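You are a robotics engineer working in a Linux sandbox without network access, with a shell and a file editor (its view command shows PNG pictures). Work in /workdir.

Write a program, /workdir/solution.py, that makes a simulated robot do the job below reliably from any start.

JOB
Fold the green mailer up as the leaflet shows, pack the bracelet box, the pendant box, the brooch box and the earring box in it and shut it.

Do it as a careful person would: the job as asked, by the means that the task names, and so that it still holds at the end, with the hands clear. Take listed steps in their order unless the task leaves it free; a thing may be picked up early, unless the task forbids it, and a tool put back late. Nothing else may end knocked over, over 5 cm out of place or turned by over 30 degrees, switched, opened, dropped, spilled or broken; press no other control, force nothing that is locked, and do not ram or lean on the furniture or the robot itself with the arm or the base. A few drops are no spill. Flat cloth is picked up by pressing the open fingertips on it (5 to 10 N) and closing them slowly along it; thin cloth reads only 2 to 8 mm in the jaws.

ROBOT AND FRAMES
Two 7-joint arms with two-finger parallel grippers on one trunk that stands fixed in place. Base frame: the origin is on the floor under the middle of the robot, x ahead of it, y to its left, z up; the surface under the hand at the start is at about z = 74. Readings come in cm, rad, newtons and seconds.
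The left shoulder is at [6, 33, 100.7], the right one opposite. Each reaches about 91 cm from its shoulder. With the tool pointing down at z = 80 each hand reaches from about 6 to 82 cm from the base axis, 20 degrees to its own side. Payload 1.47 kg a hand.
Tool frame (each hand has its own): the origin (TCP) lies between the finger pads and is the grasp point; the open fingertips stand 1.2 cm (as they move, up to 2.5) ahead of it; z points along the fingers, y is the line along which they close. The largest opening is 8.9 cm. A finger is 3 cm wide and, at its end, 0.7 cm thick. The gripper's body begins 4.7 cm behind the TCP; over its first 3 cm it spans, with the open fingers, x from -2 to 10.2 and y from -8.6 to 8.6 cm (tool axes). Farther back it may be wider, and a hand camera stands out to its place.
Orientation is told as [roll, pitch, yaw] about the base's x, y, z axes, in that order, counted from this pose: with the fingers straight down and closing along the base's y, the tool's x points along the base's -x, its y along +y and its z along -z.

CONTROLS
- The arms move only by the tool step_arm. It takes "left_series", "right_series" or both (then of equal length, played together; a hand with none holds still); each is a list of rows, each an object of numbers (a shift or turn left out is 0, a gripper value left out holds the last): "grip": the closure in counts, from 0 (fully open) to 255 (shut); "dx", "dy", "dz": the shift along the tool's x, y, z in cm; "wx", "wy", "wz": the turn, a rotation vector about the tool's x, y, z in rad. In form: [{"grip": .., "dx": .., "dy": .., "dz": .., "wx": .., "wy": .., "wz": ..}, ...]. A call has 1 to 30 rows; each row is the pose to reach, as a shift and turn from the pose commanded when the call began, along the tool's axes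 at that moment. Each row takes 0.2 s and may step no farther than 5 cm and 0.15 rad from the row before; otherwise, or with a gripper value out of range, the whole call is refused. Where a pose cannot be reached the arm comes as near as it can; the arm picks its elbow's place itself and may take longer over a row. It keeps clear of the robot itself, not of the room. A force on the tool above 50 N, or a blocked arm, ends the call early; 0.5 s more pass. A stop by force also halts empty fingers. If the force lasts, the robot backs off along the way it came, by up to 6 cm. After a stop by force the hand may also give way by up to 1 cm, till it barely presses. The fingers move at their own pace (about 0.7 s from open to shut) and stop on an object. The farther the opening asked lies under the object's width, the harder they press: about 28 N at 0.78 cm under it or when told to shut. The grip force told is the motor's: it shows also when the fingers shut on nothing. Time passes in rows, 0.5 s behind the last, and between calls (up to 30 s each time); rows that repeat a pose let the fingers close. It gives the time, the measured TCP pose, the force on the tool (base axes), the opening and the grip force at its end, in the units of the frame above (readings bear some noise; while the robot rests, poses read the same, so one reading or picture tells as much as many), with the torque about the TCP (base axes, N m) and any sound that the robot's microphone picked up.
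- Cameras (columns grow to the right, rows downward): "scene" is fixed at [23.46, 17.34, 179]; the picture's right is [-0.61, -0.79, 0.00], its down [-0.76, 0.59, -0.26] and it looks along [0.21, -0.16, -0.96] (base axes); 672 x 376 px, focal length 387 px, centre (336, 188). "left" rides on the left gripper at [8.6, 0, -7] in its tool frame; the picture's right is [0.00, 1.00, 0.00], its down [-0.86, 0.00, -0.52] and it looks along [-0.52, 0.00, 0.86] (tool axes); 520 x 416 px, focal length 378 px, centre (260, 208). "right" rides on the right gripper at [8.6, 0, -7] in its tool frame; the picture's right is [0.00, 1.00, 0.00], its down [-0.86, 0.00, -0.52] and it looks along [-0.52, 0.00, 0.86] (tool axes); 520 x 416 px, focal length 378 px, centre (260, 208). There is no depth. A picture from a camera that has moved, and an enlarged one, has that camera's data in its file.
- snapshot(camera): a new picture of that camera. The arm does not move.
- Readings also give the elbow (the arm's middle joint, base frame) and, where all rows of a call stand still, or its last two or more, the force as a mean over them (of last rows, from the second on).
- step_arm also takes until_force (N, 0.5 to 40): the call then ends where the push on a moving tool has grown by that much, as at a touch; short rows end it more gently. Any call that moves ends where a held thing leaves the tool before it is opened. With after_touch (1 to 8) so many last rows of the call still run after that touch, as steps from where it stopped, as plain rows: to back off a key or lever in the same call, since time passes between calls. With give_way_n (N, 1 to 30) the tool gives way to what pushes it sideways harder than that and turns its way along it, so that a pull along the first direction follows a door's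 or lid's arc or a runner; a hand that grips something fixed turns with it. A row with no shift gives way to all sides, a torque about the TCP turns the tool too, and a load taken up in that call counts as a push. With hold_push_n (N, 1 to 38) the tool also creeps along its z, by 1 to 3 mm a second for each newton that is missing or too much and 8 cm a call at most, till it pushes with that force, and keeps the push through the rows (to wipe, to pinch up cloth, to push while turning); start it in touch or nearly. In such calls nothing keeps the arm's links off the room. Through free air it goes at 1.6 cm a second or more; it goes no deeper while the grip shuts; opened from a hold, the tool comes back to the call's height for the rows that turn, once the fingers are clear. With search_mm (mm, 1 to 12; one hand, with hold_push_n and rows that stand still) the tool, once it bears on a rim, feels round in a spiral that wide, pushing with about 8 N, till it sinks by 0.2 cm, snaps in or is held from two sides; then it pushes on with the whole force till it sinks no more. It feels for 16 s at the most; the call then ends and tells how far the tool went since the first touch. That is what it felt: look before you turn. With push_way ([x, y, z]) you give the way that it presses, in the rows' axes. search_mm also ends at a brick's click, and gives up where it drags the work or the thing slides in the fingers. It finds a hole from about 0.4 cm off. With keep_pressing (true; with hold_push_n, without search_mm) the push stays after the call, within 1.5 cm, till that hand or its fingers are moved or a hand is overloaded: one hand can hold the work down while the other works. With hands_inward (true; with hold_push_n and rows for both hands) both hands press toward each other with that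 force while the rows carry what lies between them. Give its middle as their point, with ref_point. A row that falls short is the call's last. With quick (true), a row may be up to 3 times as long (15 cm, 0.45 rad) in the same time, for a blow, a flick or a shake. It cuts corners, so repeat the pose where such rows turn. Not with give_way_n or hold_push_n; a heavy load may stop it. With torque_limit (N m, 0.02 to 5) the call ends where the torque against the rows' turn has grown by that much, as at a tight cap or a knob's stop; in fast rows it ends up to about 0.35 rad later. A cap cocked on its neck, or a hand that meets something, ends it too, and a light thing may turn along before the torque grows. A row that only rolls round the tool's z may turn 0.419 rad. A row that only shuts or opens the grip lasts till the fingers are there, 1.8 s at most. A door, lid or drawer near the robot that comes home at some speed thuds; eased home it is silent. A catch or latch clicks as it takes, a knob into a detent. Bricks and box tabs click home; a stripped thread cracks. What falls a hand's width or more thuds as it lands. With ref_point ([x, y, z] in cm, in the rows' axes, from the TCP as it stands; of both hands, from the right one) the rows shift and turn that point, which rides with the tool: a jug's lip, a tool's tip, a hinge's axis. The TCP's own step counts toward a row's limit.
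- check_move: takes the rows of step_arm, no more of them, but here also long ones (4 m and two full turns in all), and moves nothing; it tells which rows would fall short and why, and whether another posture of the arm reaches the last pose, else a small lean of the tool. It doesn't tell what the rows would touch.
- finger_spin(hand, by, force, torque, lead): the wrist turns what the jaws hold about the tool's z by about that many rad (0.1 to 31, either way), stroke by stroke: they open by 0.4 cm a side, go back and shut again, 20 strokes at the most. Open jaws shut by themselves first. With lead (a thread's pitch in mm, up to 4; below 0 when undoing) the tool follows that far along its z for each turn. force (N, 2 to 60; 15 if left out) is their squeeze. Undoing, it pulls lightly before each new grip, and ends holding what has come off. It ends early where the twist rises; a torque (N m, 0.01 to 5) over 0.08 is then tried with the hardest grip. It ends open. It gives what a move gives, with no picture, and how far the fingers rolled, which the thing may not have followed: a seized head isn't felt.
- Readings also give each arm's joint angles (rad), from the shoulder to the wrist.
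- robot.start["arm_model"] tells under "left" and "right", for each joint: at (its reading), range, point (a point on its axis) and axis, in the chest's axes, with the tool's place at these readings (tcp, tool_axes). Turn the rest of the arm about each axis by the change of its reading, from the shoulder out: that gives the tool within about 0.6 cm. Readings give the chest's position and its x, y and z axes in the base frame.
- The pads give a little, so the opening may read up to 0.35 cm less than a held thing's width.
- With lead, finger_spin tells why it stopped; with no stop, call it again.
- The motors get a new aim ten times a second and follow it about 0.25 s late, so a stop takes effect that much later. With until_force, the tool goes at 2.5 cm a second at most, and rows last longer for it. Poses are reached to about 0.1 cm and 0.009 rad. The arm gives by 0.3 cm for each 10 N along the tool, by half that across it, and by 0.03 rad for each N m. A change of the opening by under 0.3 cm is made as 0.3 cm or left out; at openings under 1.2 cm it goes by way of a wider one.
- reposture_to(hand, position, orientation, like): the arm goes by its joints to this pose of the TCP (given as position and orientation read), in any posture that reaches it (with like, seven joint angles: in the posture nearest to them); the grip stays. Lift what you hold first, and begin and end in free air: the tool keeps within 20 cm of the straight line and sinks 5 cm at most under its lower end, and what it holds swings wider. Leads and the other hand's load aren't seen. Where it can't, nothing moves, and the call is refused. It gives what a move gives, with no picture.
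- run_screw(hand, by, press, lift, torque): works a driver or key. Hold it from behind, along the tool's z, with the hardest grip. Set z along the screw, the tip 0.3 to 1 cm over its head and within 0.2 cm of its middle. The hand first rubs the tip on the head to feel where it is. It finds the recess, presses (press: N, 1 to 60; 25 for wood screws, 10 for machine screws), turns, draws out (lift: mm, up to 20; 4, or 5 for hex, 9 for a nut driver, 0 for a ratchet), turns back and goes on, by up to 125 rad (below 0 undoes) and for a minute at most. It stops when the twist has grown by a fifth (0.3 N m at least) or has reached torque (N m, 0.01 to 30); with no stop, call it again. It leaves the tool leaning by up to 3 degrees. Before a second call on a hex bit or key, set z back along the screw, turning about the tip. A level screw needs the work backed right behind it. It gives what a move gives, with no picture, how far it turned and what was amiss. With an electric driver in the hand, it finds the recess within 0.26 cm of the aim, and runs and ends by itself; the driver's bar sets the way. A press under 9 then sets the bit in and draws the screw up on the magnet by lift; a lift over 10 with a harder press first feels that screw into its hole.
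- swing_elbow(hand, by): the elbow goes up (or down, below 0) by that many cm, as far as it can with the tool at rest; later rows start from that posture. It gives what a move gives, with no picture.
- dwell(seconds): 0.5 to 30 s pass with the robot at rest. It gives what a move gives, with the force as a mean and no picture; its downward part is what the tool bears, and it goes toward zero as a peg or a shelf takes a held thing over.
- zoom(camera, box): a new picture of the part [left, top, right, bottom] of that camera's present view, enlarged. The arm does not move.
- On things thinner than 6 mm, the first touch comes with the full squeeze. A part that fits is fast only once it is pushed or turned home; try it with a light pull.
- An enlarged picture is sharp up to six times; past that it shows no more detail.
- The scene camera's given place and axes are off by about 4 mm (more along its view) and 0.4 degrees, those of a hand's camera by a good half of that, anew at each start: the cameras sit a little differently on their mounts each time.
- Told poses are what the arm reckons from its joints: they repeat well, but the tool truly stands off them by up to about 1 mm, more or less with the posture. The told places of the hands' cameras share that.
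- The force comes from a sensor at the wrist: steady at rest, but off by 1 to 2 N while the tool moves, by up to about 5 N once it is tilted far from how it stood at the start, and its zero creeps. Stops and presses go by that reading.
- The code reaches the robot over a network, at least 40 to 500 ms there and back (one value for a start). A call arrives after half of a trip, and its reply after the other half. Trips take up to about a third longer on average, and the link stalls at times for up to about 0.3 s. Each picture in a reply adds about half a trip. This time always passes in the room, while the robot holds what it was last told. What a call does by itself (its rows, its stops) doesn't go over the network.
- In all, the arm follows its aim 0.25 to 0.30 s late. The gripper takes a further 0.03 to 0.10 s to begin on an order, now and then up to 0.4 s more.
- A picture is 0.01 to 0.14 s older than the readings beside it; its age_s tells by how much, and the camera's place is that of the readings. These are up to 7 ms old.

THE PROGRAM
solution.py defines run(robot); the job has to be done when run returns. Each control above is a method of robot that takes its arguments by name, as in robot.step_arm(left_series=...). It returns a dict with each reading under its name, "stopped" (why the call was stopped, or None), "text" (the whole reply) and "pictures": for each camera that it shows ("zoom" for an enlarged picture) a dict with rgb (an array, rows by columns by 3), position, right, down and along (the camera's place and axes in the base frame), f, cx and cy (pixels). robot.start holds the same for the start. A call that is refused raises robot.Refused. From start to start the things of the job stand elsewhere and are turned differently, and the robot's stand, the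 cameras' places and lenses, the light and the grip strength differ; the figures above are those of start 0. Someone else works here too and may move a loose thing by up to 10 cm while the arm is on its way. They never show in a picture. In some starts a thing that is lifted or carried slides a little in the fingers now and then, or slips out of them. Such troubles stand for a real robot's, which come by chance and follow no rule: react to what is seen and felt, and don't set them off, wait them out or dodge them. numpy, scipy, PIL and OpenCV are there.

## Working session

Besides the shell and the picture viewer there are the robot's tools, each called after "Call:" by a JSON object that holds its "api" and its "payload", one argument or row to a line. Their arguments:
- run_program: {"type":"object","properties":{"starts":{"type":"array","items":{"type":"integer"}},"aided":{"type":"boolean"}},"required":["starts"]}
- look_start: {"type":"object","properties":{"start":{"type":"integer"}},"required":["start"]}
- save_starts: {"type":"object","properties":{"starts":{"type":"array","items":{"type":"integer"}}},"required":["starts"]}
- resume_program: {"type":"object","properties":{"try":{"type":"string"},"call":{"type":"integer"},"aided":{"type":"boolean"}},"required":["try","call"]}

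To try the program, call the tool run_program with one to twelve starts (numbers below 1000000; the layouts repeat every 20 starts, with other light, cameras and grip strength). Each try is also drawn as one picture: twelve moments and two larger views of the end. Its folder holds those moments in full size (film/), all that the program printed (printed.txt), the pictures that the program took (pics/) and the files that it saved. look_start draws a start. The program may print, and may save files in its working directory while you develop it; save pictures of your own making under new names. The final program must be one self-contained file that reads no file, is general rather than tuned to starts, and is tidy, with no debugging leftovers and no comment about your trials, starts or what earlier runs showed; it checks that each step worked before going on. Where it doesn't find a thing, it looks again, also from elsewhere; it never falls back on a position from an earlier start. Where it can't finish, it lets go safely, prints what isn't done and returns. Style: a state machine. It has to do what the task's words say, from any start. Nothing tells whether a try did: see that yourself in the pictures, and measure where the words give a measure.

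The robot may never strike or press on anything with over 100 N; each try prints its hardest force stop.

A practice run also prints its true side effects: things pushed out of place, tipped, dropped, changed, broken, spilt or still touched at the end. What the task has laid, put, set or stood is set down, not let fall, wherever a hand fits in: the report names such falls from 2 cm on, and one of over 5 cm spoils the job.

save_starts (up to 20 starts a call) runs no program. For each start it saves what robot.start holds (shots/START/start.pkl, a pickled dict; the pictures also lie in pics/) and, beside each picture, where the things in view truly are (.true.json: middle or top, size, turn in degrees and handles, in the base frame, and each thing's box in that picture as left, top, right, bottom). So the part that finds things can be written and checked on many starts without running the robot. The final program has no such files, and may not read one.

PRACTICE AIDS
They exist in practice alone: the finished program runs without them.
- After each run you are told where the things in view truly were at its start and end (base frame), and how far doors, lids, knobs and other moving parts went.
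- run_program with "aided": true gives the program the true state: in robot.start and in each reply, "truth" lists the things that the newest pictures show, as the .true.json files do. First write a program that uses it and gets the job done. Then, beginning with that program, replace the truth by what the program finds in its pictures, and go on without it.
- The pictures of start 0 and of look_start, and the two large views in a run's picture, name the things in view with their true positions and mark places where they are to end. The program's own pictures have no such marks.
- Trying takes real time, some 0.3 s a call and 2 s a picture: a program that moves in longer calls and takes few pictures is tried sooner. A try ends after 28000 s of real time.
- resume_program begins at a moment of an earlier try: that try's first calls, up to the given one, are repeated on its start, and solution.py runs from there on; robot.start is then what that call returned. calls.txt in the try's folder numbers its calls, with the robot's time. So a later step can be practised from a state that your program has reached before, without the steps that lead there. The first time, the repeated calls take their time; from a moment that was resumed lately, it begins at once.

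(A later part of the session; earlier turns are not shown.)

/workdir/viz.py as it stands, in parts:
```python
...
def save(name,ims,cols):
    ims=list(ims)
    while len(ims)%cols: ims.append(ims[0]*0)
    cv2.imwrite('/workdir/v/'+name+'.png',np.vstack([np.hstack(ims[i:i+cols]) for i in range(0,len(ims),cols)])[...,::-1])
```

Call:
{"api": "run_program", "payload": {
  "starts": [151,152,153,154,155,156,157,158,159,160]
}}

```text
start 151: the program ran to its end; ended at 1301 s after 558 calls; force stops 0; side effects: none; picture: runs/115_start151/film.png
truly, at the start (base frame, cm): green mailer middle [42.0, 9.4, 74.1], turned -88.0 degrees; bracelet box middle [62.5, 31.7, 74.8], turned 14.0 degrees; green mailer inside top [42.4, 9.5, 74.3], turned -88.0 degrees; pendant box middle [60.6, -9.3, 74.8], turned -130.0 degrees; brooch box middle [44.5, -19.7, 74.8], turned 22.0 degrees; earring box middle [48.0, 37.4, 74.8], turned 158.0 degrees; green mailer right inner wall middle [42.7, -9.9, 74.1], turned to 0.0 degrees (shut 90.0, open 0.0); green mailer right wall top middle [42.6, -6.6, 74.1], turned to 0.0 degrees (shut 90.0, open 0.0); green mailer right outer wall middle [42.5, -3.4, 74.1], turned to -0.0 degrees (shut 90.0, open 0.0); green mailer left wall top middle [41.5, 25.5, 74.1], turned to 0.0 degrees (shut 90.0, open 0.0); green mailer left inner wall middle [41.4, 28.7, 74.1], turned to 0.0 degrees (shut 90.0, open 0.0); green mailer left outer wall middle [41.6, 22.2, 74.1], turned to -0.0 degrees (shut 90.0, open 0.0); green mailer left front ear middle [33.2, 21.1, 74.1], turned to -0.0 degrees (shut 90.0, open 0.0); green mailer right back ear middle [50.9, -2.3, 74.1], turned to 0.0 degrees (shut 90.0, open 0.0); green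 mailer right front ear middle [34.0, -2.8, 74.1], turned to -0.0 degrees (shut 90.0, open 0.0); green mailer left back ear middle [50.1, 21.7, 74.1], turned to 0.0 degrees (shut 90.0, open 0.0)
truly, at the end (base frame, cm): green mailer right wall top middle [44.0, -9.5, 80.1], turned to 87.7 degrees (shut 90.0, open 0.0); green mailer left wall top middle [44.4, 9.5, 80.1], turned to 88.0 degrees (shut 90.0, open 0.0); ring box lid middle [36.5, -39.5, 74.8], turned -97.0 degrees; gold box neck middle [53.0, -40.0, 75.7], turned -84.0 degrees; green mailer right outer wall middle [44.0, -9.9, 77.1], turned to 89.5 degrees (shut 90.0, open 0.0); green mailer left outer wall middle [44.4, 9.9, 77.1], turned to 89.5 degrees (shut 90.0, open 0.0); green mailer right lid wing middle [44.1, -8.7, 77.6], turned to 89.0 degrees (shut 90.0, open 0.0); green mailer left lid wing middle [44.4, 8.7, 77.7], turned to 89.0 degrees (shut 90.0, open 0.0); green mailer right inner wall middle [44.0, -9.1, 77.2], turned to 91.6 degrees (shut 90.0, open 0.0); green mailer left inner wall middle [44.3, 9.1, 77.2], turned to 91.3 degrees (shut 90.0, open 0.0); green mailer lid middle [44.2, 0.0, 79.8], turned to 91.2 degrees (shut 90.0, open 0.0); green mailer front wall middle [38.5, 0.1, 77.1], turned to 89.2 degrees (shut 90.0, open 0.0); green mailer tuck flap middle [38.8, 0.1, 77.0], turned to 88.4 degrees (shut 90.0, open 0.0); green mailer back wall middle [49.8, -0.1, 77.1], turned to 91.2 degrees (shut 90.0, open 0.0)
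truly, parts that move: green mailer right inner wall turns from 90 (shut) to 0 (open) degrees: 0 at the start, -0.1 to 109.2 on the way, 91.6 at the end; green mailer right wall top turns from 90 (shut) to 0 (open) degrees: 0 at the start, -0.5 to 98.7 on the way, 87.7 at the end; green mailer right outer wall turns from 90 (shut) to 0 (open) degrees: -0 at the start, -0 to 90.4 on the way, 89.5 at the end; green mailer left wall top turns from 90 (shut) to 0 (open) degrees: 0 at the start, 0 to 98.7 on the way, 88 at the end; green mailer left inner wall turns from 90 (shut) to 0 (open) degrees: 0 at the start, 0 to 109 on the way, 91.3 at the end; green mailer left outer wall turns from 90 (shut) to 0 (open) degrees: -0 at the start, -0 to 90.5 on the way, 89.5 at the end; green mailer left front ear turns from 90 (shut) to 0 (open) degrees: -0 at the start, -33.2 to 153.1 on the way, 89.5 at the end; green mailer right back ear turns from 90 (shut) to 0 (open) degrees: 0 at the start, -41.2 to 144.1 on the way, 89.5 at the end
Trying to clear the room for folding: the pendant box is no longer under the hand.

start 152: the program ran to its end; ended at 1037 s after 495 calls; force stops 0; side effects: none; picture: runs/115_start152/film.png
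truly, at the start (base frame, cm): green mailer middle [45.5, -8.3, 74.1], turned -97.0 degrees; bracelet box middle [58.7, 23.1, 74.8], turned 36.0 degrees; green mailer inside top [45.9, -8.4, 74.3], turned -97.0 degrees; pendant box middle [70.6, -25.2, 74.8], turned 175.0 degrees; brooch box middle [54.5, -39.7, 74.8], turned 24.0 degrees; earring box middle [43.0, 24.3, 74.8], turned 81.0 degrees; green mailer left inner wall middle [47.7, 10.9, 74.1], turned to 0.0 degrees (shut 90.0, open 0.0); green mailer left wall top middle [47.4, 7.6, 74.1], turned to 0.0 degrees (shut 90.0, open 0.0); green mailer left outer wall middle [47.0, 4.4, 74.1], turned to -0.0 degrees (shut 90.0, open 0.0); green mailer right inner wall middle [43.2, -27.5, 74.1], turned to 0.0 degrees (shut 90.0, open 0.0); green mailer left back ear middle [55.3, 2.6, 74.1], turned to 0.0 degrees (shut 90.0, open 0.0); green mailer right wall top middle [43.6, -24.3, 74.1], turned to 0.0 degrees (shut 90.0, open 0.0); green mailer right outer wall middle [43.9, -21.0, 74.1], turned to -0.0 degrees (shut 90.0, open 0.0); green mailer left front ear middle [38.5, 4.6, 74.1], turned to -0.0 degrees (shut 90.0, open 0.0); green mailer right back ear middle [52.4, -21.2, 74.1], turned to 0.0 degrees (shut 90.0, open 0.0); green mailer right front ear middle [35.6, -19.2, 74.1], turned to -0.0 degrees (shut 90.0, open 0.0)
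truly, at the end (base frame, cm): green mailer left wall top middle [43.9, 10.1, 80.1], turned to 87.2 degrees (shut 90.0, open 0.0); green mailer right wall top middle [44.3, -8.9, 80.1], turned to 87.9 degrees (shut 90.0, open 0.0); green mailer left outer wall middle [43.9, 10.5, 77.1], turned to 89.5 degrees (shut 90.0, open 0.0); green mailer left lid wing middle [44.0, 9.4, 77.7], turned to 89.0 degrees (shut 90.0, open 0.0); green mailer left inner wall middle [43.9, 9.8, 77.2], turned to 92.1 degrees (shut 90.0, open 0.0); green mailer right outer wall middle [44.3, -9.2, 77.1], turned to 89.5 degrees (shut 90.0, open 0.0); green mailer right lid wing middle [44.3, -8.1, 77.6], turned to 89.0 degrees (shut 90.0, open 0.0); green mailer right inner wall middle [44.3, -8.5, 77.2], turned to 91.4 degrees (shut 90.0, open 0.0); green mailer lid middle [44.1, 0.6, 79.8], turned to 91.1 degrees (shut 90.0, open 0.0); green mailer front wall middle [38.4, 0.5, 77.1], turned to 89.2 degrees (shut 90.0, open 0.0); green mailer tuck flap middle [38.7, 0.5, 77.0], turned to 88.4 degrees (shut 90.0, open 0.0); green mailer back wall middle [49.7, 0.7, 77.1], turned to 91.3 degrees (shut 90.0, open 0.0)
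truly, parts that move: green mailer left inner wall turns from 90 (shut) to 0 (open) degrees: 0 at the start, 0 to 108.6 on the way, 92.1 at the end; green mailer left wall top turns from 90 (shut) to 0 (open) degrees: 0 at the start, 0 to 99.1 on the way, 87.2 at the end; green mailer left outer wall turns from 90 (shut) to 0 (open) degrees: -0 at the start, -0.2 to 90.5 on the way, 89.5 at the end; green mailer right inner wall turns from 90 (shut) to 0 (open) degrees: 0 at the start, 0 to 109 on the way, 91.4 at the end; green mailer left back ear turns from 90 (shut) to 0 (open) degrees: 0 at the start, -34.3 to 143.2 on the way, 89.5 at the end; green mailer right wall top turns from 90 (shut) to 0 (open) degrees: 0 at the start, -0.4 to 99.1 on the way, 87.9 at the end; green mailer right outer wall turns from 90 (shut) to 0 (open) degrees: -0 at the start, -0 to 90.5 on the way, 89.5 at the end; green mailer left front ear turns from 90 (shut) to 0 (open) degrees: -0 at the start, -27.9 to 152.1 on the way, 89.5 at the end

start 153: the program ran to its end; ended at 1019 s after 507 calls; force stops 0; side effects: none; picture: runs/115_start153/film.png
truly, at the start (base frame, cm): green mailer middle [43.3, -3.0, 74.1], turned -85.0 degrees; bracelet box middle [55.6, 29.5, 74.8], turned 41.0 degrees; green mailer inside top [43.7, -3.0, 74.3], turned -85.0 degrees; pendant box middle [77.2, -25.9, 74.8], turned 49.0 degrees; brooch box middle [50.8, -37.5, 74.8], turned -171.0 degrees; earring box middle [34.5, 28.8, 74.8], turned -2.0 degrees; green mailer left inner wall middle [41.5, 16.2, 74.1], turned to 0.0 degrees (shut 90.0, open 0.0); green mailer left wall top middle [41.8, 13.0, 74.1], turned to 0.0 degrees (shut 90.0, open 0.0);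 green mailer left outer wall middle [42.1, 9.7, 74.1], turned to -0.0 degrees (shut 90.0, open 0.0); green mailer right inner wall middle [45.1, -22.2, 74.1], turned to 0.0 degrees (shut 90.0, open 0.0); green mailer right wall top middle [44.8, -19.0, 74.1], turned to 0.0 degrees (shut 90.0, open 0.0); green mailer left back ear middle [50.6, 9.7, 74.1], turned to 0.0 degrees (shut 90.0, open 0.0); green mailer right outer wall middle [44.5, -15.7, 74.1], turned to -0.0 degrees (shut 90.0, open 0.0); green mailer right front ear middle [36.0, -15.7, 74.1], turned to -0.0 degrees (shut 90.0, open 0.0); green mailer left front ear middle [33.8, 8.1, 74.1], turned to -0.0 degrees (shut 90.0, open 0.0); green mailer right back ear middle [52.9, -14.1, 74.1], turned to 0.0 degrees (shut 90.0, open 0.0)
truly, at the end (base frame, cm): green mailer left wall top middle [43.8, 10.0, 80.1], turned to 90.0 degrees (shut 90.0, open 0.0); green mailer right wall top middle [43.9, -9.0, 80.0], turned to 91.0 degrees (shut 90.0, open 0.0); green mailer left outer wall middle [43.8, 10.4, 77.1], turned to 89.5 degrees (shut 90.0, open 0.0); green mailer left lid wing middle [43.8, 9.3, 77.7], turned to 89.0 degrees (shut 90.0, open 0.0); green mailer left inner wall middle [43.8, 9.7, 77.2], turned to 89.3 degrees (shut 90.0, open 0.0); green mailer right outer wall middle [43.9, -9.3, 77.1], turned to 89.5 degrees (shut 90.0, open 0.0); green mailer right lid wing middle [43.9, -8.2, 77.6], turned to 89.0 degrees (shut 90.0, open 0.0); green mailer right inner wall middle [43.9, -8.6, 77.1], turned to 88.3 degrees (shut 90.0, open 0.0); ring box lid middle [41.5, -49.5, 74.8], turned -97.0 degrees; green mailer lid middle [43.9, 0.5, 79.8], turned to 91.1 degrees (shut 90.0, open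 0.0); gold box neck middle [58.0, -50.0, 75.7], turned -84.0 degrees; green mailer front wall middle [38.1, 0.5, 77.1], turned to 89.1 degrees (shut 90.0, open 0.0); green mailer tuck flap middle [38.4, 0.5, 77.0], turned to 88.5 degrees (shut 90.0, open 0.0); green mailer back wall middle [49.4, 0.6, 77.1], turned to 91.3 degrees (shut 90.0, open 0.0)
truly, parts that move: green mailer left inner wall turns from 90 (shut) to 0 (open) degrees: 0 at the start, 0 to 108.8 on the way, 89.3 at the end; green mailer left wall top turns from 90 (shut) to 0 (open) degrees: 0 at the start, 0 to 98.7 on the way, 90 at the end; green mailer left outer wall turns from 90 (shut) to 0 (open) degrees: -0 at the start, -0 to 90.5 on the way, 89.5 at the end; green mailer right inner wall turns from 90 (shut) to 0 (open) degrees: 0 at the start, 0 to 108.7 on the way, 88.3 at the end; green mailer right wall top turns from 90 (shut) to 0 (open) degrees: 0 at the start, -0.5 to 98.9 on the way, 91 at the end; green mailer left back ear turns from 90 (shut) to 0 (open) degrees: 0 at the start, -33.2 to 143.1 on the way, 89.5 at the end; green mailer right outer wall turns from 90 (shut) to 0 (open) degrees: -0 at the start, -0 to 90.5 on the way, 89.5 at the end; green mailer right front ear turns from 90 (shut) to 0 (open) degrees: -0 at the start, -25.6 to 153 on the way, 89.5 at the end

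start 154: the program ran to its end; ended at 1127 s after 542 calls; force stops 0; side effects: none; picture: runs/115_start154/film.png
truly, at the start (base frame, cm): green mailer middle [34.7, -9.2, 74.1], turned -79.0 degrees; bracelet box middle [49.2, 16.5, 74.8], turned -173.0 degrees; green mailer inside top [35.1, -9.1, 74.3], turned -79.0 degrees; pendant box middle [54.5, -32.0, 74.8], turned 49.0 degrees; brooch box middle [68.7, -26.6, 74.8], turned -177.0 degrees; earring box middle [45.1, 28.0, 74.8], turned -87.0 degrees; green mailer right lid wing middle [53.5, -16.7, 74.1], turned to 0.0 degrees (shut 90.0, open 0.0); green mailer right back ear middle [45.2, -19.4, 74.1], turned to 0.0 degrees (shut 90.0, open 0.0); green mailer left back ear middle [40.8, 4.2, 74.1], turned to 0.0 degrees (shut 90.0, open 0.0); green mailer left lid wing middle [49.5, 4.7, 74.1], turned to 0.0 degrees (shut 90.0, open 0.0); green mailer right inner wall middle [38.3, -28.1, 74.1], turned to 0.0 degrees (shut 90.0, open 0.0); green mailer right wall top middle [37.7, -25.0, 74.1], turned to 0.0 degrees (shut 90.0, open 0.0); green mailer left inner wall middle [31.1, 9.8, 74.1], turned to 0.0 degrees (shut 90.0, open 0.0); green mailer left wall top middle [31.7, 6.6, 74.1], turned to 0.0 degrees (shut 90.0, open 0.0); green mailer right outer wall middle [37.1, -21.7, 74.1], turned to -0.0 degrees (shut 90.0, open 0.0); green mailer left outer wall middle [32.3, 3.4, 74.1], turned to -0.0 degrees (shut 90.0, open 0.0)
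truly, at the end (base frame, cm): green mailer right wall top middle [44.2, -9.5, 80.1], turned to 88.3 degrees (shut 90.0, open 0.0); green mailer left wall top middle [44.3, 9.5, 80.1], turned to 85.0 degrees (shut 90.0, open 0.0); green mailer right lid wing middle [44.1, -8.8, 78.0], turned to 88.9 degrees (shut 90.0, open 0.0); green mailer right outer wall middle [44.2, -9.9, 77.1], turned to 89.5 degrees (shut 90.0, open 0.0); green mailer left lid wing middle [44.2, 8.8, 78.0], turned to 87.8 degrees (shut 90.0, open 0.0); green mailer left outer wall middle [44.3, 9.8, 77.1], turned to 89.6 degrees (shut 90.0, open 0.0); green mailer left inner wall middle [44.3, 9.2, 77.2], turned to 95.4 degrees (shut 90.0, open 0.0); green mailer lid middle [44.3, 0.0, 80.1], turned to 87.7 degrees (shut 90.0, open 0.0); green mailer tuck flap middle [38.9, 0.0, 77.6], turned to 91.9 degrees (shut 90.0, open 0.0); green mailer front wall middle [38.6, 0.0, 77.1], turned to 89.1 degrees (shut 90.0, open 0.0); gold box neck middle [53.0, -55.0, 75.7], turned -84.0 degrees; green mailer back wall middle [49.9, 0.0, 77.1], turned to 91.3 degrees (shut 90.0, open 0.0)
truly, parts that move: green mailer right lid wing turns from 90 (shut) to 0 (open) degrees: 0 at the start, 0 to 170.1 on the way, 88.9 at the end; green mailer right back ear turns from 90 (shut) to 0 (open) degrees: 0 at the start, -36.1 to 144.9 on the way, 89.5 at the end; green mailer left back ear turns from 90 (shut) to 0 (open) degrees: 0 at the start, -36.1 to 145.9 on the way, 89.5 at the end; green mailer left lid wing turns from 90 (shut) to 0 (open) degrees: 0 at the start, 0 to 169.6 on the way, 87.8 at the end; green mailer right inner wall turns from 90 (shut) to 0 (open) degrees: 0 at the start,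 0 to 108.2 on the way, 91 at the end; green mailer right wall top turns from 90 (shut) to 0 (open) degrees: 0 at the start, -0.5 to 98.9 on the way, 88.3 at the end; green mailer left inner wall turns from 90 (shut) to 0 (open) degrees: 0 at the start, 0 to 108.7 on the way, 95.4 at the end; green mailer left wall top turns from 90 (shut) to 0 (open) degrees: 0 at the start, 0 to 98.1 on the way, 85 at the end
Trying to shut the lid: the lid does not go all the way down.

start 155: the program ran to its end; ended at 1098 s after 493 calls; force stops 0; side effects: none; picture: runs/115_start155/film.png
truly, at the start (base frame, cm): green mailer middle [56.6, 4.3, 74.1], turned -116.0 degrees; bracelet box middle [60.9, 36.9, 74.8], turned -160.0 degrees; green mailer inside top [56.9, 4.1, 74.3], turned -116.0 degrees; pendant box middle [51.9, -30.2, 74.8], turned 123.0 degrees; brooch box middle [74.5, -27.3, 74.8], turned 83.0 degrees; earring box middle [46.6, 27.1, 74.8], turned 114.0 degrees; green mailer left front ear middle [54.3, 18.8, 74.1], turned to -0.0 degrees (shut 90.0, open 0.0); green mailer right inner wall middle [48.0, -13.0, 74.1], turned to 0.0 degrees (shut 90.0, open 0.0); green mailer right wall top middle [49.4, -10.1, 74.1], turned to 0.0 degrees (shut 90.0, open 0.0); green mailer front wall middle [48.9, 8.1, 74.1], turned to 0.0 degrees (shut 90.0, open 0.0); green mailer left outer wall middle [62.2, 15.8, 74.1], turned to -0.0 degrees (shut 90.0, open 0.0); green mailer left wall top middle [63.7, 18.7, 74.1], turned to 0.0 degrees (shut 90.0, open 0.0); green mailer right outer wall middle [50.9, -7.2, 74.1], turned to -0.0 degrees (shut 90.0, open 0.0); green mailer left inner wall middle [65.1, 21.6, 74.1], turned to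 0.0 degrees (shut 90.0, open 0.0); green mailer right front ear middle [43.7, -2.7, 74.1], turned to -0.0 degrees (shut 90.0, open 0.0); green mailer right back ear middle [58.8, -10.2, 74.1], turned to 0.0 degrees (shut 90.0, open 0.0)
truly, at the end (base frame, cm): green mailer right wall top middle [46.9, -9.7, 80.1], turned to 90.3 degrees (shut 90.0, open 0.0); green mailer left wall top middle [46.4, 9.4, 80.1], turned to 87.3 degrees (shut 90.0, open 0.0); green mailer right outer wall middle [46.9, -10.0, 77.1], turned to 89.5 degrees (shut 90.0, open 0.0); green mailer left outer wall middle [46.4, 9.7, 77.1], turned to 89.5 degrees (shut 90.0, open 0.0); green mailer right lid wing middle [46.9, -8.9, 77.6], turned to 89.0 degrees (shut 90.0, open 0.0); green mailer left lid wing middle [46.5, 8.6, 77.7], turned to 89.0 degrees (shut 90.0, open 0.0); green mailer right inner wall middle [46.9, -9.3, 77.1], turned to 89.1 degrees (shut 90.0, open 0.0); green mailer left inner wall middle [46.5, 9.0, 77.2], turned to 92.0 degrees (shut 90.0, open 0.0); green mailer lid middle [46.7, -0.1, 79.8], turned to 91.1 degrees (shut 90.0, open 0.0); green mailer front wall middle [41.0, -0.3, 77.1], turned to 89.1 degrees (shut 90.0, open 0.0); green mailer tuck flap middle [41.3, -0.3, 77.0], turned to 88.5 degrees (shut 90.0, open 0.0); green mailer back wall middle [52.2, 0.0, 77.1], turned to 91.3 degrees (shut 90.0, open 0.0); gold box neck middle [68.0, -50.0, 75.7], turned -84.0 degrees
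truly, parts that move: green mailer left front ear turns from 90 (shut) to 0 (open) degrees: -0 at the start, -26.9 to 152.7 on the way, 89.5 at the end; green mailer right inner wall turns from 90 (shut) to 0 (open) degrees: 0 at the start, 0 to 109.2 on the way, 89.1 at the end; green mailer right wall top turns from 90 (shut) to 0 (open) degrees: 0 at the start, -0.5 to 97.7 on the way, 90.3 at the end; green mailer front wall turns from 90 (shut) to 0 (open) degrees: 0 at the start, 0 to 149.1 on the way, 89.1 at the end; green mailer left outer wall turns from 90 (shut) to 0 (open) degrees: -0 at the start, -0 to 90.5 on the way, 89.5 at the end; green mailer left wall top turns from 90 (shut) to 0 (open) degrees: 0 at the start, 0 to 98.5 on the way, 87.3 at the end; green mailer right outer wall turns from 90 (shut) to 0 (open) degrees: -0 at the start, -0 to 90.5 on the way, 89.5 at the end; green mailer left inner wall turns from 90 (shut) to 0 (open) degrees: 0 at the start, 0 to 109.3 on the way, 92 at the end

start 156: the program ran to its end; ended at 1109 s after 493 calls; force stops 0; side effects: none; picture: runs/115_start156/film.png
truly, at the start (base frame, cm): green mailer middle [40.7, -4.4, 74.1], turned -111.0 degrees; bracelet box middle [51.8, 26.6, 74.8], turned 28.0 degrees; green mailer inside top [41.1, -4.5, 74.3], turned -111.0 degrees; pendant box middle [58.2, -38.5, 74.8], turned -83.0 degrees; brooch box middle [50.8, -30.2, 74.8], turned -102.0 degrees; earring box middle [59.7, 8.3, 74.8], turned 173.0 degrees; green mailer left outer wall middle [45.3, 7.6, 74.1], turned to -0.0 degrees (shut 90.0, open 0.0); green mailer left wall top middle [46.5, 10.6, 74.1], turned to 0.0 degrees (shut 90.0, open 0.0); green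 mailer left inner wall middle [47.6, 13.6, 74.1], turned to 0.0 degrees (shut 90.0, open 0.0); green mailer left front ear middle [37.1, 9.8, 74.1], turned to -0.0 degrees (shut 90.0, open 0.0); green mailer left back ear middle [52.9, 3.7, 74.1], turned to 0.0 degrees (shut 90.0, open 0.0); green mailer front wall middle [32.7, -1.3, 74.1], turned to 0.0 degrees (shut 90.0, open 0.0); green mailer back wall middle [48.7, -7.5, 74.1], turned to -0.0 degrees (shut 90.0, open 0.0); green mailer left lid wing middle [60.6, -0.4, 74.1], turned to 0.0 degrees (shut 90.0, open 0.0); green mailer right back ear middle [44.3, -18.6, 74.1], turned to 0.0 degrees (shut 90.0, open 0.0); green mailer right lid wing middle [52.8, -20.7, 74.1], turned to 0.0 degrees (shut 90.0, open 0.0)
truly, at the end (base frame, cm): green mailer left wall top middle [44.2, 9.6, 80.1], turned to 87.7 degrees (shut 90.0, open 0.0); green mailer right wall top middle [44.5, -9.4, 80.1], turned to 88.9 degrees (shut 90.0, open 0.0); green mailer left outer wall middle [44.2, 10.0, 77.1], turned to 89.5 degrees (shut 90.0, open 0.0); green mailer right outer wall middle [44.5, -9.7, 77.1], turned to 89.5 degrees (shut 90.0, open 0.0); green mailer left lid wing middle [44.3, 8.9, 77.7], turned to 89.0 degrees (shut 90.0, open 0.0); green mailer left inner wall middle [44.2, 9.3, 77.2], turned to 91.6 degrees (shut 90.0, open 0.0); green mailer right lid wing middle [44.5, -8.6, 77.6], turned to 89.0 degrees (shut 90.0, open 0.0); green mailer right inner wall middle [44.5, -9.0, 77.2], turned to 90.4 degrees (shut 90.0, open 0.0); green mailer lid middle [44.4, 0.1, 79.8], turned to 91.2 degrees (shut 90.0, open 0.0); green mailer front wall middle [38.7, 0.0, 77.1], turned to 89.2 degrees (shut 90.0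, open 0.0); green mailer tuck flap middle [39.0, 0.1, 77.0], turned to 88.4 degrees (shut 90.0, open 0.0); green mailer back wall middle [49.9, 0.2, 77.1], turned to 91.2 degrees (shut 90.0, open 0.0); gold box neck middle [58.0, -55.0, 75.7], turned -84.0 degrees
truly, parts that move: green mailer left outer wall turns from 90 (shut) to 0 (open) degrees: -0 at the start, -0.2 to 90.5 on the way, 89.5 at the end; green mailer left wall top turns from 90 (shut) to 0 (open) degrees: 0 at the start, 0 to 98.7 on the way, 87.7 at the end; green mailer left inner wall turns from 90 (shut) to 0 (open) degrees: 0 at the start, 0 to 109.4 on the way, 91.6 at the end; green mailer left front ear turns from 90 (shut) to 0 (open) degrees: -0 at the start, -28.4 to 150.1 on the way, 89.5 at the end; green mailer left back ear turns from 90 (shut) to 0 (open) degrees: 0 at the start, -29.1 to 144.3 on the way, 89.5 at the end; green mailer front wall turns from 90 (shut) to 0 (open) degrees: 0 at the start, 0 to 149.8 on the way, 89.2 at the end; green mailer back wall turns from 90 (shut) to 0 (open) degrees: -0 at the start, -0 to 149.4 on the way, 91.2 at the end; green mailer left lid wing turns from 90 (shut) to 0 (open) degrees: 0 at the start, 0 to 168.7 on the way, 89 at the end

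start 157: the program ran to its end; ended at 1114 s after 535 calls; force stops 0; side effects: none; picture: runs/115_start157/film.png
truly, at the start (base frame, cm): green mailer middle [43.1, -6.3, 74.1], turned -117.0 degrees; bracelet box middle [63.6, 19.4, 74.8], turned 83.0 degrees; green mailer inside top [43.5, -6.5, 74.3], turned -117.0 degrees; pendant box middle [54.8, -41.4, 74.8], turned -35.0 degrees; brooch box middle [59.9, -33.3, 74.8], turned 23.0 degrees; earring box middle [45.8, 30.5, 74.8], turned -133.0 degrees; green mailer left front ear middle [41.1, 8.3, 74.1], turned to -0.0 degrees (shut 90.0, open 0.0); green mailer left wall top middle [50.5, 8.0, 74.1], turned to 0.0 degrees (shut 90.0, open 0.0); green mailer left inner wall middle [52.0, 10.9, 74.1], turned to 0.0 degrees (shut 90.0, open 0.0); green mailer left outer wall middle [49.0, 5.1, 74.1], turned to -0.0 degrees (shut 90.0, open 0.0); green mailer right back ear middle [45.1, -20.8, 74.1], turned to 0.0 degrees (shut 90.0, open 0.0); green mailer right outer wall middle [37.2, -17.6, 74.1], turned to -0.0 degrees (shut 90.0, open 0.0); green mailer right wall top middle [35.7, -20.6, 74.1], turned to 0.0 degrees (shut 90.0, open 0.0); green mailer right inner wall middle [34.2, -23.4, 74.1], turned to 0.0 degrees (shut 90.0, open 0.0); green mailer left back ear middle [56.1, 0.5, 74.1], turned to 0.0 degrees (shut 90.0, open 0.0); green mailer right lid wing middle [53.3, -23.8, 74.1], turned to 0.0 degrees (shut 90.0, open 0.0)
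truly, at the end (base frame, cm): green mailer right wall top middle [44.1, -13.3, 80.1], turned to 90.0 degrees (shut 90.0, open 0.0); green mailer right outer wall middle [44.1, -13.7, 77.1], turned to 89.5 degrees (shut 90.0, open 0.0); green mailer right lid wing middle [44.1, -12.6, 77.6], turned to 89.0 degrees (shut 90.0, open 0.0); green mailer right inner wall middle [44.1, -13.0, 77.2], turned to 89.3 degrees (shut 90.0, open 0.0); green mailer left wall top middle [44.2, 5.7, 80.1], turned to 85.9 degrees (shut 90.0, open 0.0); green mailer lid middle [44.1, -3.8, 79.8], turned to 91.1 degrees (shut 90.0, open 0.0); green mailer left outer wall middle [44.2, 6.0, 77.1], turned to 89.5 degrees (shut 90.0, open 0.0); green mailer left lid wing middle [44.2, 4.9, 77.7], turned to 89.0 degrees (shut 90.0, open 0.0); green mailer left inner wall middle [44.2, 5.3, 77.2], turned to 93.4 degrees (shut 90.0, open 0.0); green mailer front wall middle [38.4, -3.8, 77.1], turned to 89.2 degrees (shut 90.0, open 0.0); green mailer tuck flap middle [38.7, -3.8, 77.0], turned to 88.4 degrees (shut 90.0, open 0.0); green mailer back wall middle [49.7, -3.8, 77.1], turned to 91.3 degrees (shut 90.0, open 0.0); ring box lid middle [41.5, -59.5, 74.8], turned -97.0 degrees; gold box neck middle [58.0, -60.0, 75.7], turned -84.0 degrees
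truly, parts that move: green mailer left front ear turns from 90 (shut) to 0 (open) degrees: -0 at the start, -31.2 to 150.7 on the way, 89.5 at the end; green mailer left wall top turns from 90 (shut) to 0 (open) degrees: 0 at the start, 0 to 97.9 on the way, 85.9 at the end; green mailer left inner wall turns from 90 (shut) to 0 (open) degrees: 0 at the start, 0 to 109 on the way, 93.4 at the end; green mailer left outer wall turns from 90 (shut) to 0 (open) degrees: -0 at the start, -0 to 90.5 on the way, 89.5 at the end; green mailer right back ear turns from 90 (shut) to 0 (open) degrees: 0 at the start, -34.6 to 144.1 on the way, 89.5 at the end; green mailer right outer wall turns from 90 (shut) to 0 (open) degrees: -0 at the start, -0 to 90.5 on the way, 89.5 at the end; green mailer right wall top turns from 90 (shut) to 0 (open) degrees: 0 at the start, -0.5 to 99 on the way, 90 at the end; green mailer right inner wall turns from 90 (shut) to 0 (open) degrees: 0 at the start, -0.1 to 109.5 on the way, 89.3 at the end
Trying to pack the boxes: the brooch box is not properly in the fingers.

start 158: the program ran to its end; ended at 1044 s after 493 calls; force stops 0; side effects: none; picture: runs/115_start158/film.png
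truly, at the start (base frame, cm): green mailer middle [40.9, 2.6, 74.1], turned -90.0 degrees; bracelet box middle [55.2, 19.9, 74.8], turned 167.0 degrees; green mailer inside top [41.3, 2.6, 74.3], turned -90.0 degrees; pendant box middle [33.6, -35.7, 74.8], turned -130.0 degrees; brooch box middle [65.1, -29.6, 74.8], turned 153.0 degrees; earring box middle [62.6, 28.1, 74.8], turned -103.0 degrees; green mailer left back ear middle [49.4, 14.6, 74.1], turned to 0.0 degrees (shut 90.0, open 0.0); green mailer left wall top middle [40.9, 18.7, 74.1], turned to 0.0 degrees (shut 90.0, open 0.0); green mailer left outer wall middle [40.9, 15.4, 74.1], turned to -0.0 degrees (shut 90.0, open 0.0); green mailer left inner wall middle [41.0, 21.9, 74.1], turned to 0.0 degrees (shut 90.0, open 0.0); green mailer left lid wing middle [58.1, 13.4, 74.1], turned to 0.0 degrees (shut 90.0, open 0.0); green mailer left front ear middle [32.5, 14.6, 74.1], turned to -0.0 degrees (shut 90.0, open 0.0); green mailer back wall middle [49.5, 2.6, 74.1], turned to -0.0 degrees (shut 90.0, open 0.0); green mailer right inner wall middle [40.8, -16.7, 74.1], turned to 0.0 degrees (shut 90.0, open 0.0); green mailer right wall top middle [40.8, -13.5, 74.1], turned to 0.0 degrees (shut 90.0, open 0.0); green mailer lid middle [57.9, 2.6, 74.1], turned to -0.0 degrees (shut 90.0, open 0.0)
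truly, at the end (base frame, cm): green mailer left wall top middle [44.5, 9.7, 80.1], turned to 87.2 degrees (shut 90.0, open 0.0); green mailer right wall top middle [44.4, -9.4, 80.1], turned to 89.3 degrees (shut 90.0, open 0.0); green mailer left outer wall middle [44.5, 10.0, 77.1], turned to 89.5 degrees (shut 90.0, open 0.0); green mailer right outer wall middle [44.4, -9.7, 77.1], turned to 89.5 degrees (shut 90.0, open 0.0); green mailer left lid wing middle [44.5, 8.9, 77.7], turned to 89.0 degrees (shut 90.0, open 0.0); green mailer left inner wall middle [44.5, 9.3, 77.2], turned to 92.1 degrees (shut 90.0, open 0.0); green mailer right lid wing middle [44.4, -8.6, 77.6], turned to 89.0 degrees (shut 90.0, open 0.0); green mailer right inner wall middle [44.4, -9.0, 77.2], turned to 90.0 degrees (shut 90.0, open 0.0); green mailer lid middle [44.5, 0.2, 79.8], turned to 91.2 degrees (shut 90.0, open 0.0); ring box lid middle [36.5, -54.5, 74.8], turned -97.0 degrees; green mailer front wall middle [38.8, 0.2, 77.1], turned to 89.2 degrees (shut 90.0, open 0.0); green mailer tuck flap middle [39.1, 0.2, 77.0], turned to 88.4 degrees (shut 90.0, open 0.0); gold box neck middle [53.0, -55.0, 75.7], turned -84.0 degrees; green mailer back wall middle [50.0, 0.1, 77.1], turned to 91.2 degrees (shut 90.0, open 0.0)
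truly, parts that move: green mailer left back ear turns from 90 (shut) to 0 (open) degrees: 0 at the start, -34.9 to 143.9 on the way, 89.5 at the end; green mailer left wall top turns from 90 (shut) to 0 (open) degrees: 0 at the start, 0 to 98.7 on the way, 87.2 at the end; green mailer left outer wall turns from 90 (shut) to 0 (open) degrees: -0 at the start, -0 to 90.5 on the way, 89.5 at the end; green mailer left inner wall turns from 90 (shut) to 0 (open) degrees: 0 at the start, 0 to 109.1 on the way, 92.1 at the end; green mailer left lid wing turns from 90 (shut) to 0 (open) degrees: 0 at the start, 0 to 170.1 on the way, 89 at the end; green mailer left front ear turns from 90 (shut) to 0 (open) degrees: -0 at the start, -28 to 152.1 on the way, 89.5 at the end; green mailer back wall turns from 90 (shut) to 0 (open) degrees: -0 at the start, -0 to 151 on the way, 91.2 at the end; green mailer right inner wall turns from 90 (shut) to 0 (open) degrees: 0 at the start, 0 to 109.1 on the way, 90 at the end

start 159: the program ran to its end; ended at 1203 s after 552 calls; force stops 0; side effects: none; picture: runs/115_start159/film.png
truly, at the start (base frame, cm): green mailer middle [39.5, 4.3, 74.1], turned -83.0 degrees; bracelet box middle [59.9, 32.7, 74.8], turned -104.0 degrees; green mailer inside top [39.8, 4.4, 74.3], turned -83.0 degrees; pendant box middle [55.6, -31.7, 74.8], turned 105.0 degrees; brooch box middle [32.1, -22.7, 74.8], turned -102.0 degrees; earring box middle [50.9, 29.4, 74.8], turned 45.0 degrees; green mailer right inner wall middle [41.8, -14.8, 74.1], turned to 0.0 degrees (shut 90.0, open 0.0); green mailer right wall top middle [41.4, -11.6, 74.1], turned to 0.0 degrees (shut 90.0, open 0.0); green mailer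 right back ear middle [49.3, -6.5, 74.1], turned to 0.0 degrees (shut 90.0, open 0.0); green mailer right outer wall middle [41.0, -8.4, 74.1], turned to -0.0 degrees (shut 90.0, open 0.0); green mailer right lid wing middle [57.8, -4.3, 74.1], turned to 0.0 degrees (shut 90.0, open 0.0); green mailer right front ear middle [32.5, -8.6, 74.1], turned to -0.0 degrees (shut 90.0, open 0.0); green mailer back wall middle [48.0, 5.4, 74.1], turned to -0.0 degrees (shut 90.0, open 0.0); green mailer left back ear middle [46.4, 17.3, 74.1], turned to 0.0 degrees (shut 90.0, open 0.0); green mailer lid middle [56.4, 6.4, 74.1], turned to -0.0 degrees (shut 90.0, open 0.0); green mailer left outer wall middle [37.9, 17.0, 74.1], turned to -0.0 degrees (shut 90.0, open 0.0)
truly, at the end (base frame, cm): green mailer left wall top middle [44.4, 10.3, 80.1], turned to 86.8 degrees (shut 90.0, open 0.0); green mailer right wall top middle [44.6, -8.7, 80.1], turned to 87.6 degrees (shut 90.0, open 0.0); green mailer left outer wall middle [44.3, 10.7, 77.1], turned to 89.5 degrees (shut 90.0, open 0.0); green mailer left lid wing middle [44.4, 9.5, 77.7], turned to 89.0 degrees (shut 90.0, open 0.0); green mailer left inner wall middle [44.4, 9.9, 77.2], turned to 92.5 degrees (shut 90.0, open 0.0); green mailer right outer wall middle [44.6, -9.1, 77.1], turned to 89.5 degrees (shut 90.0, open 0.0); green mailer right lid wing middle [44.6, -7.9, 77.6], turned to 89.0 degrees (shut 90.0, open 0.0); green mailer right inner wall middle [44.6, -8.3, 77.2], turned to 91.7 degrees (shut 90.0, open 0.0); gold box neck middle [48.0, -50.0, 75.7], turned -84.0 degrees; ring box lid middle [31.5, -49.5, 74.8], turned -97.0 degrees; green mailer lid middle [44.5, 0.8, 79.8], turned to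 91.1 degrees (shut 90.0, open 0.0); green mailer front wall middle [38.8, 0.7, 77.1], turned to 89.1 degrees (shut 90.0, open 0.0); green mailer tuck flap middle [39.1, 0.7, 77.0], turned to 88.4 degrees (shut 90.0, open 0.0); green mailer back wall middle [50.0, 0.9, 77.1], turned to 91.3 degrees (shut 90.0, open 0.0)
truly, parts that move: green mailer right inner wall turns from 90 (shut) to 0 (open) degrees: 0 at the start, 0 to 108.9 on the way, 91.7 at the end; green mailer right wall top turns from 90 (shut) to 0 (open) degrees: 0 at the start, -0.5 to 98.9 on the way, 87.6 at the end; green mailer right back ear turns from 90 (shut) to 0 (open) degrees: 0 at the start, -35.6 to 144.2 on the way, 89.5 at the end; green mailer right outer wall turns from 90 (shut) to 0 (open) degrees: -0 at the start, -0 to 90.4 on the way, 89.5 at the end; green mailer right lid wing turns from 90 (shut) to 0 (open) degrees: 0 at the start, 0 to 168.1 on the way, 89 at the end; green mailer right front ear turns from 90 (shut) to 0 (open) degrees: -0 at the start, -29.3 to 153.4 on the way, 89.5 at the end; green mailer back wall turns from 90 (shut) to 0 (open) degrees: -0 at the start, -0 to 151.2 on the way, 91.3 at the end; green mailer left back ear turns from 90 (shut) to 0 (open) degrees: 0 at the start, -35.6 to 142.6 on the way, 89.5 at the end
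Trying to pack the boxes: the brooch box is not properly in the fingers.

start 160: the program ran to its end; ended at 1135 s after 533 calls; force stops 0; side effects: none; picture: runs/115_start160/film.png
truly, at the start (base frame, cm): green mailer middle [35.7, 1.6, 74.1], turned -126.0 degrees; bracelet box middle [36.1, 38.7, 74.8], turned -138.0 degrees; green mailer inside top [36.1, 1.3, 74.3], turned -126.0 degrees; pendant box middle [59.0, -26.3, 74.8], turned 133.0 degrees; brooch box middle [29.7, -32.3, 74.8], turned -165.0 degrees; earring box middle [60.0, 17.8, 74.8], turned -160.0 degrees; green mailer right lid wing middle [43.3, -17.3, 74.1], turned to 0.0 degrees (shut 90.0, open 0.0); green mailer right back ear middle [35.6, -13.1, 74.1], turned to 0.0 degrees (shut 90.0, open 0.0); green mailer lid middle [49.6, -8.4, 74.1], turned to -0.0 degrees (shut 90.0, open 0.0); green mailer tuck flap middle [56.2, -13.1, 74.1], turned to -0.0 degrees (shut 90.0, open 0.0); green mailer left wall top middle [45.1, 14.6, 74.1], turned to 0.0 degrees (shut 90.0, open 0.0); green mailer back wall middle [42.7, -3.5, 74.1], turned to -0.0 degrees (shut 90.0, open 0.0); green mailer left inner wall middle [47.0, 17.3, 74.1], turned to 0.0 degrees (shut 90.0, open 0.0); green mailer left outer wall middle [43.2, 12.0, 74.1], turned to -0.0 degrees (shut 90.0, open 0.0); green mailer left front ear middle [35.9, 16.2, 74.1], turned to -0.0 degrees (shut 90.0, open 0.0); green mailer right outer wall middle [28.3, -8.8, 74.1], turned to -0.0 degrees (shut 90.0, open 0.0)
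truly, at the end (base frame, cm): green mailer right wall top middle [44.3, -9.5, 80.1], turned to 88.0 degrees (shut 90.0, open 0.0); green mailer left wall top middle [44.1, 9.5, 80.1], turned to 87.6 degrees (shut 90.0, open 0.0); green mailer right outer wall middle [44.3, -9.9, 77.1], turned to 89.5 degrees (shut 90.0, open 0.0); green mailer left outer wall middle [44.1, 9.8, 77.1], turned to 89.5 degrees (shut 90.0, open 0.0); green mailer right lid wing middle [44.4, -8.7, 77.6], turned to 89.0 degrees (shut 90.0, open 0.0); green mailer right inner wall middle [44.3, -9.2, 77.2], turned to 91.3 degrees (shut 90.0, open 0.0); green mailer left lid wing middle [44.2, 8.7, 77.7], turned to 89.0 degrees (shut 90.0, open 0.0); green mailer left inner wall middle [44.2, 9.1, 77.2], turned to 91.7 degrees (shut 90.0, open 0.0); ring box lid middle [31.5, -44.5, 74.8], turned -97.0 degrees; green mailer lid middle [44.3, 0.0, 79.8], turned to 91.1 degrees (shut 90.0, open 0.0); green mailer front wall middle [38.5, -0.1, 77.1], turned to 89.2 degrees (shut 90.0, open 0.0); green mailer tuck flap middle [38.8, -0.1, 77.0], turned to 88.4 degrees (shut 90.0, open 0.0); green mailer back wall middle [49.8, 0.0, 77.1], turned to 91.3 degrees (shut 90.0, open 0.0); ring box base middle [38.0, -60.0, 75.0], turned -90.0 degrees
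truly, parts that move: green mailer right lid wing turns from 90 (shut) to 0 (open) degrees: 0 at the start, 0 to 167.8 on the way, 89 at the end; green mailer right back ear turns from 90 (shut) to 0 (open) degrees: 0 at the start, -29.7 to 143.7 on the way, 89.5 at the end; green mailer lid turns from 90 (shut) to 0 (open) degrees: -0 at the start, -9.2 to 91.2 on the way, 91.1 at the end; green mailer tuck flap turns from 90 (shut) to 0 (open) degrees: -0 at the start, -0 to 136.9 on the way, 88.4 at the end; green mailer left wall top turns from 90 (shut) to 0 (open) degrees: 0 at the start, 0 to 98.9 on the way, 87.6 at the end; green mailer back wall turns from 90 (shut) to 0 (open) degrees: -0 at the start, -0 to 149.7 on the way, 91.3 at the end; green mailer left inner wall turns from 90 (shut) to 0 (open) degrees: 0 at the start, 0 to 108.8 on the way, 91.7 at the end; green mailer left outer wall turns from 90 (shut) to 0 (open) degrees: -0 at the start, -0 to 90.5 on the way, 89.5 at the end
Trying to pack the boxes: the bracelet box is not properly in the fingers.
Trying to pack the boxes: the earring box is no longer under the hand.
```

```bash
cd /workdir; cat mont.py | head -30; python3 mont.py 115; tail -62 runs/115_start154/calls.txt | awk '{printf "%s:%s ",$1,substr($4,1,4)}'; ls runs/115_start154/pics | grep png | tail -40 | tr '\n' ' '
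```

```text
import sys,glob,os,json
import numpy as np
from PIL import Image, ImageDraw
run=sys.argv[1]
dirs=sorted(glob.glob(f'runs/{run}_start*'))
def crop(path,c=(44,0,78),r=60):
    im=Image.open(path); j=json.load(open(path[:-3]+'json'))
    return im,j
tiles=[];ends=[]
for d in dirs:
    sc=sorted(glob.glob(d+'/pics/*_scene.png'))
    for idx,lst in ((-8,tiles),(-1,ends)):
        p=sc[idx]; im=Image.open(p).convert('RGB')
        t=im.crop((250,100,430,260)).resize((360,320),Image.LANCZOS)
        ImageDraw.Draw(t).text((4,4),d.split('_')[-1]+' '+os.path.basename(p),fill=(255,0,0))
        lst.append(t)
for name,lst in (('packed',tiles),('ends',ends)):
    W=5;H=(len(lst)+W-1)//W
    M=Image.new('RGB',(360*W,320*H))
    for i,t in enumerate(lst): M.paste(t,((i%W)*360,(i//W)*320))
    M.save(f'/tmp/{name}.png')
481:repo 482:step 483:step 484:step 485:step 486:step 487:repo 488:step 489:step 490:step 491:repo 492:repo 493:snap 494:repo 495:snap 496:snap 497:snap 498:repo 499:step 500:snap 501:snap 502:step 503:step 504:step 505:repo 506:step 507:step 508:step 509:step 510:step 511:repo 512:step 513:step 514:step 515:step 516:step 517:step 518:step 519:step 520:step 521:step 522:step 523:step 524:step 525:step 526:step 527:repo 528:snap 529:snap 530:snap 531:repo 532:step 533:snap 534:snap 535:step 536:step 537:step 538:step 539:repo 540:snap 541:snap 542:snap 437_left.png 439_left.png 443_left.png 444_right.png 445_scene.png 452_left.png 453_right.png 454_scene.png 456_right.png 458_left.png 459_right.png 460_scene.png 463_right.png 464_scene.png 483_right.png 486_left.png 487_right.png 488_scene.png 491_right.png 492_scene.png 508_right.png 510_left.png 511_right.png 512_scene.png 515_left.png 516_scene.png 532_right.png 534_left.png 535_right.png 536_scene.png 539_left.png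 540_scene.png 567_left.png 568_right.png 569_scene.png 572_right.png 573_scene.png 579_left.png 580_right.png 581_scene.png 
```

View /tmp/packed.png

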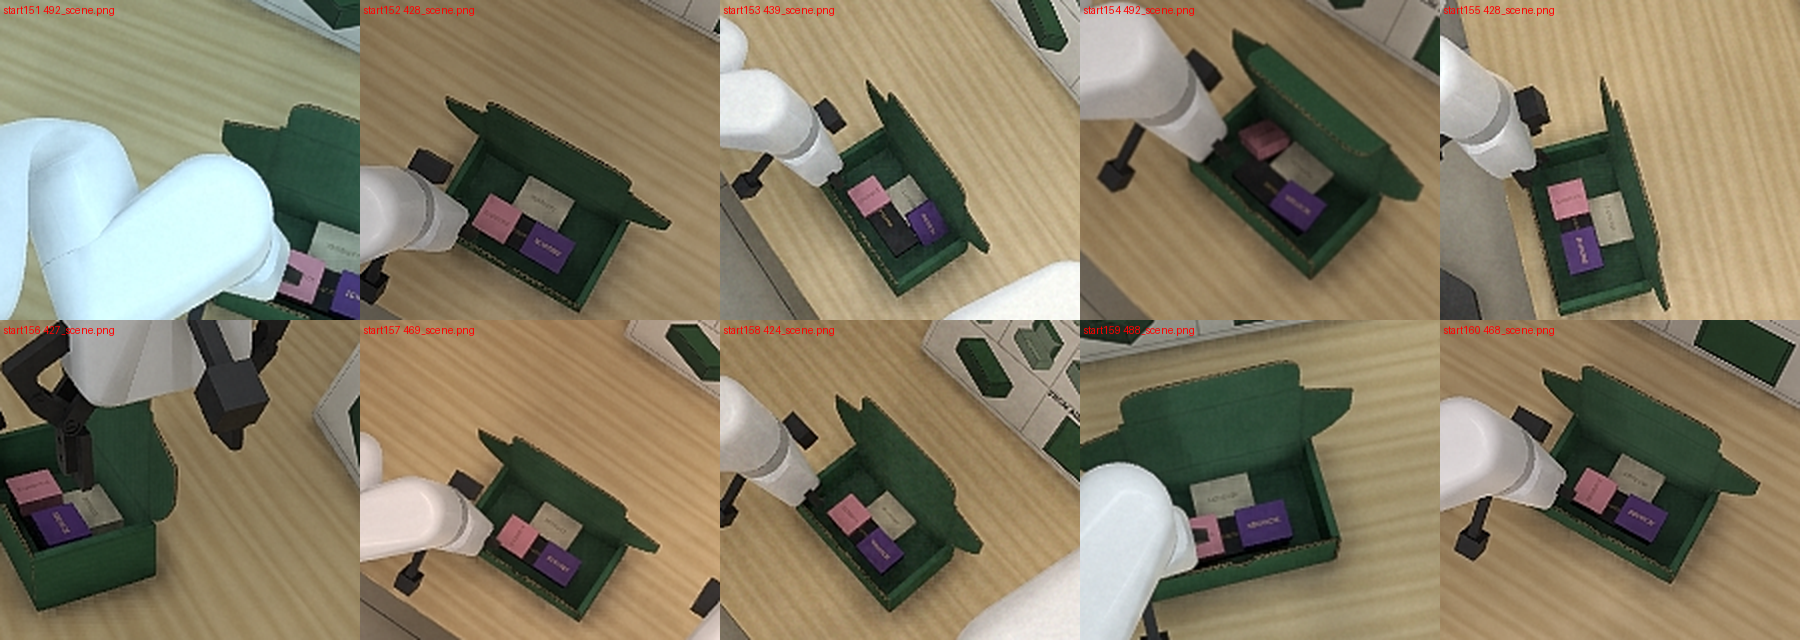

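```bash
cd /workdir && python3 - <<'E'
from PIL import Image, ImageDraw
import glob,os
fs=[f for f in sorted(glob.glob('runs/115_start154/pics/*_left.png')) if os.path.basename(f)[:3] in ('439','458')]+['runs/115_start154/pics/456_right.png']
g=sorted(glob.glob('runs/115_start153/pics/*_right.png')); fs+=[f for f in g if 428<=int(os.path.basename(f)[:3])<=432][-1:]
M=Image.new('RGB',(416*len(fs),333))
for i,f in enumerate(fs):
    t=Image.open(f).convert('RGB').resize((416,333)); ImageDraw.Draw(t).text((4,4),f[9:],fill=(255,0,0)); M.paste(t,(416*i,0))
M.save('/tmp/a.png')
E
sed -n 404,424p runs/115_start154/calls.txt | awk '{printf "%s %s %s; ",$1,$2,substr($4,1,4)}'
```

```text
404 839.0 step; 405 839.2 snap; 406 839.5 snap; 407 839.8 snap; 408 843.0 step; 409 846.6 step; 410 847.7 step; 411 849.4 step; 412 851.5 step; 413 857.0 repo; 414 857.2 snap; 415 857.5 snap; 416 857.7 snap; 417 863.8 repo; 418 863.9 snap; 419 869.5 repo; 420 869.6 snap; 421 869.9 snap; 422 870.2 snap; 423 877.9 repo; 424 880.2 step; 
```

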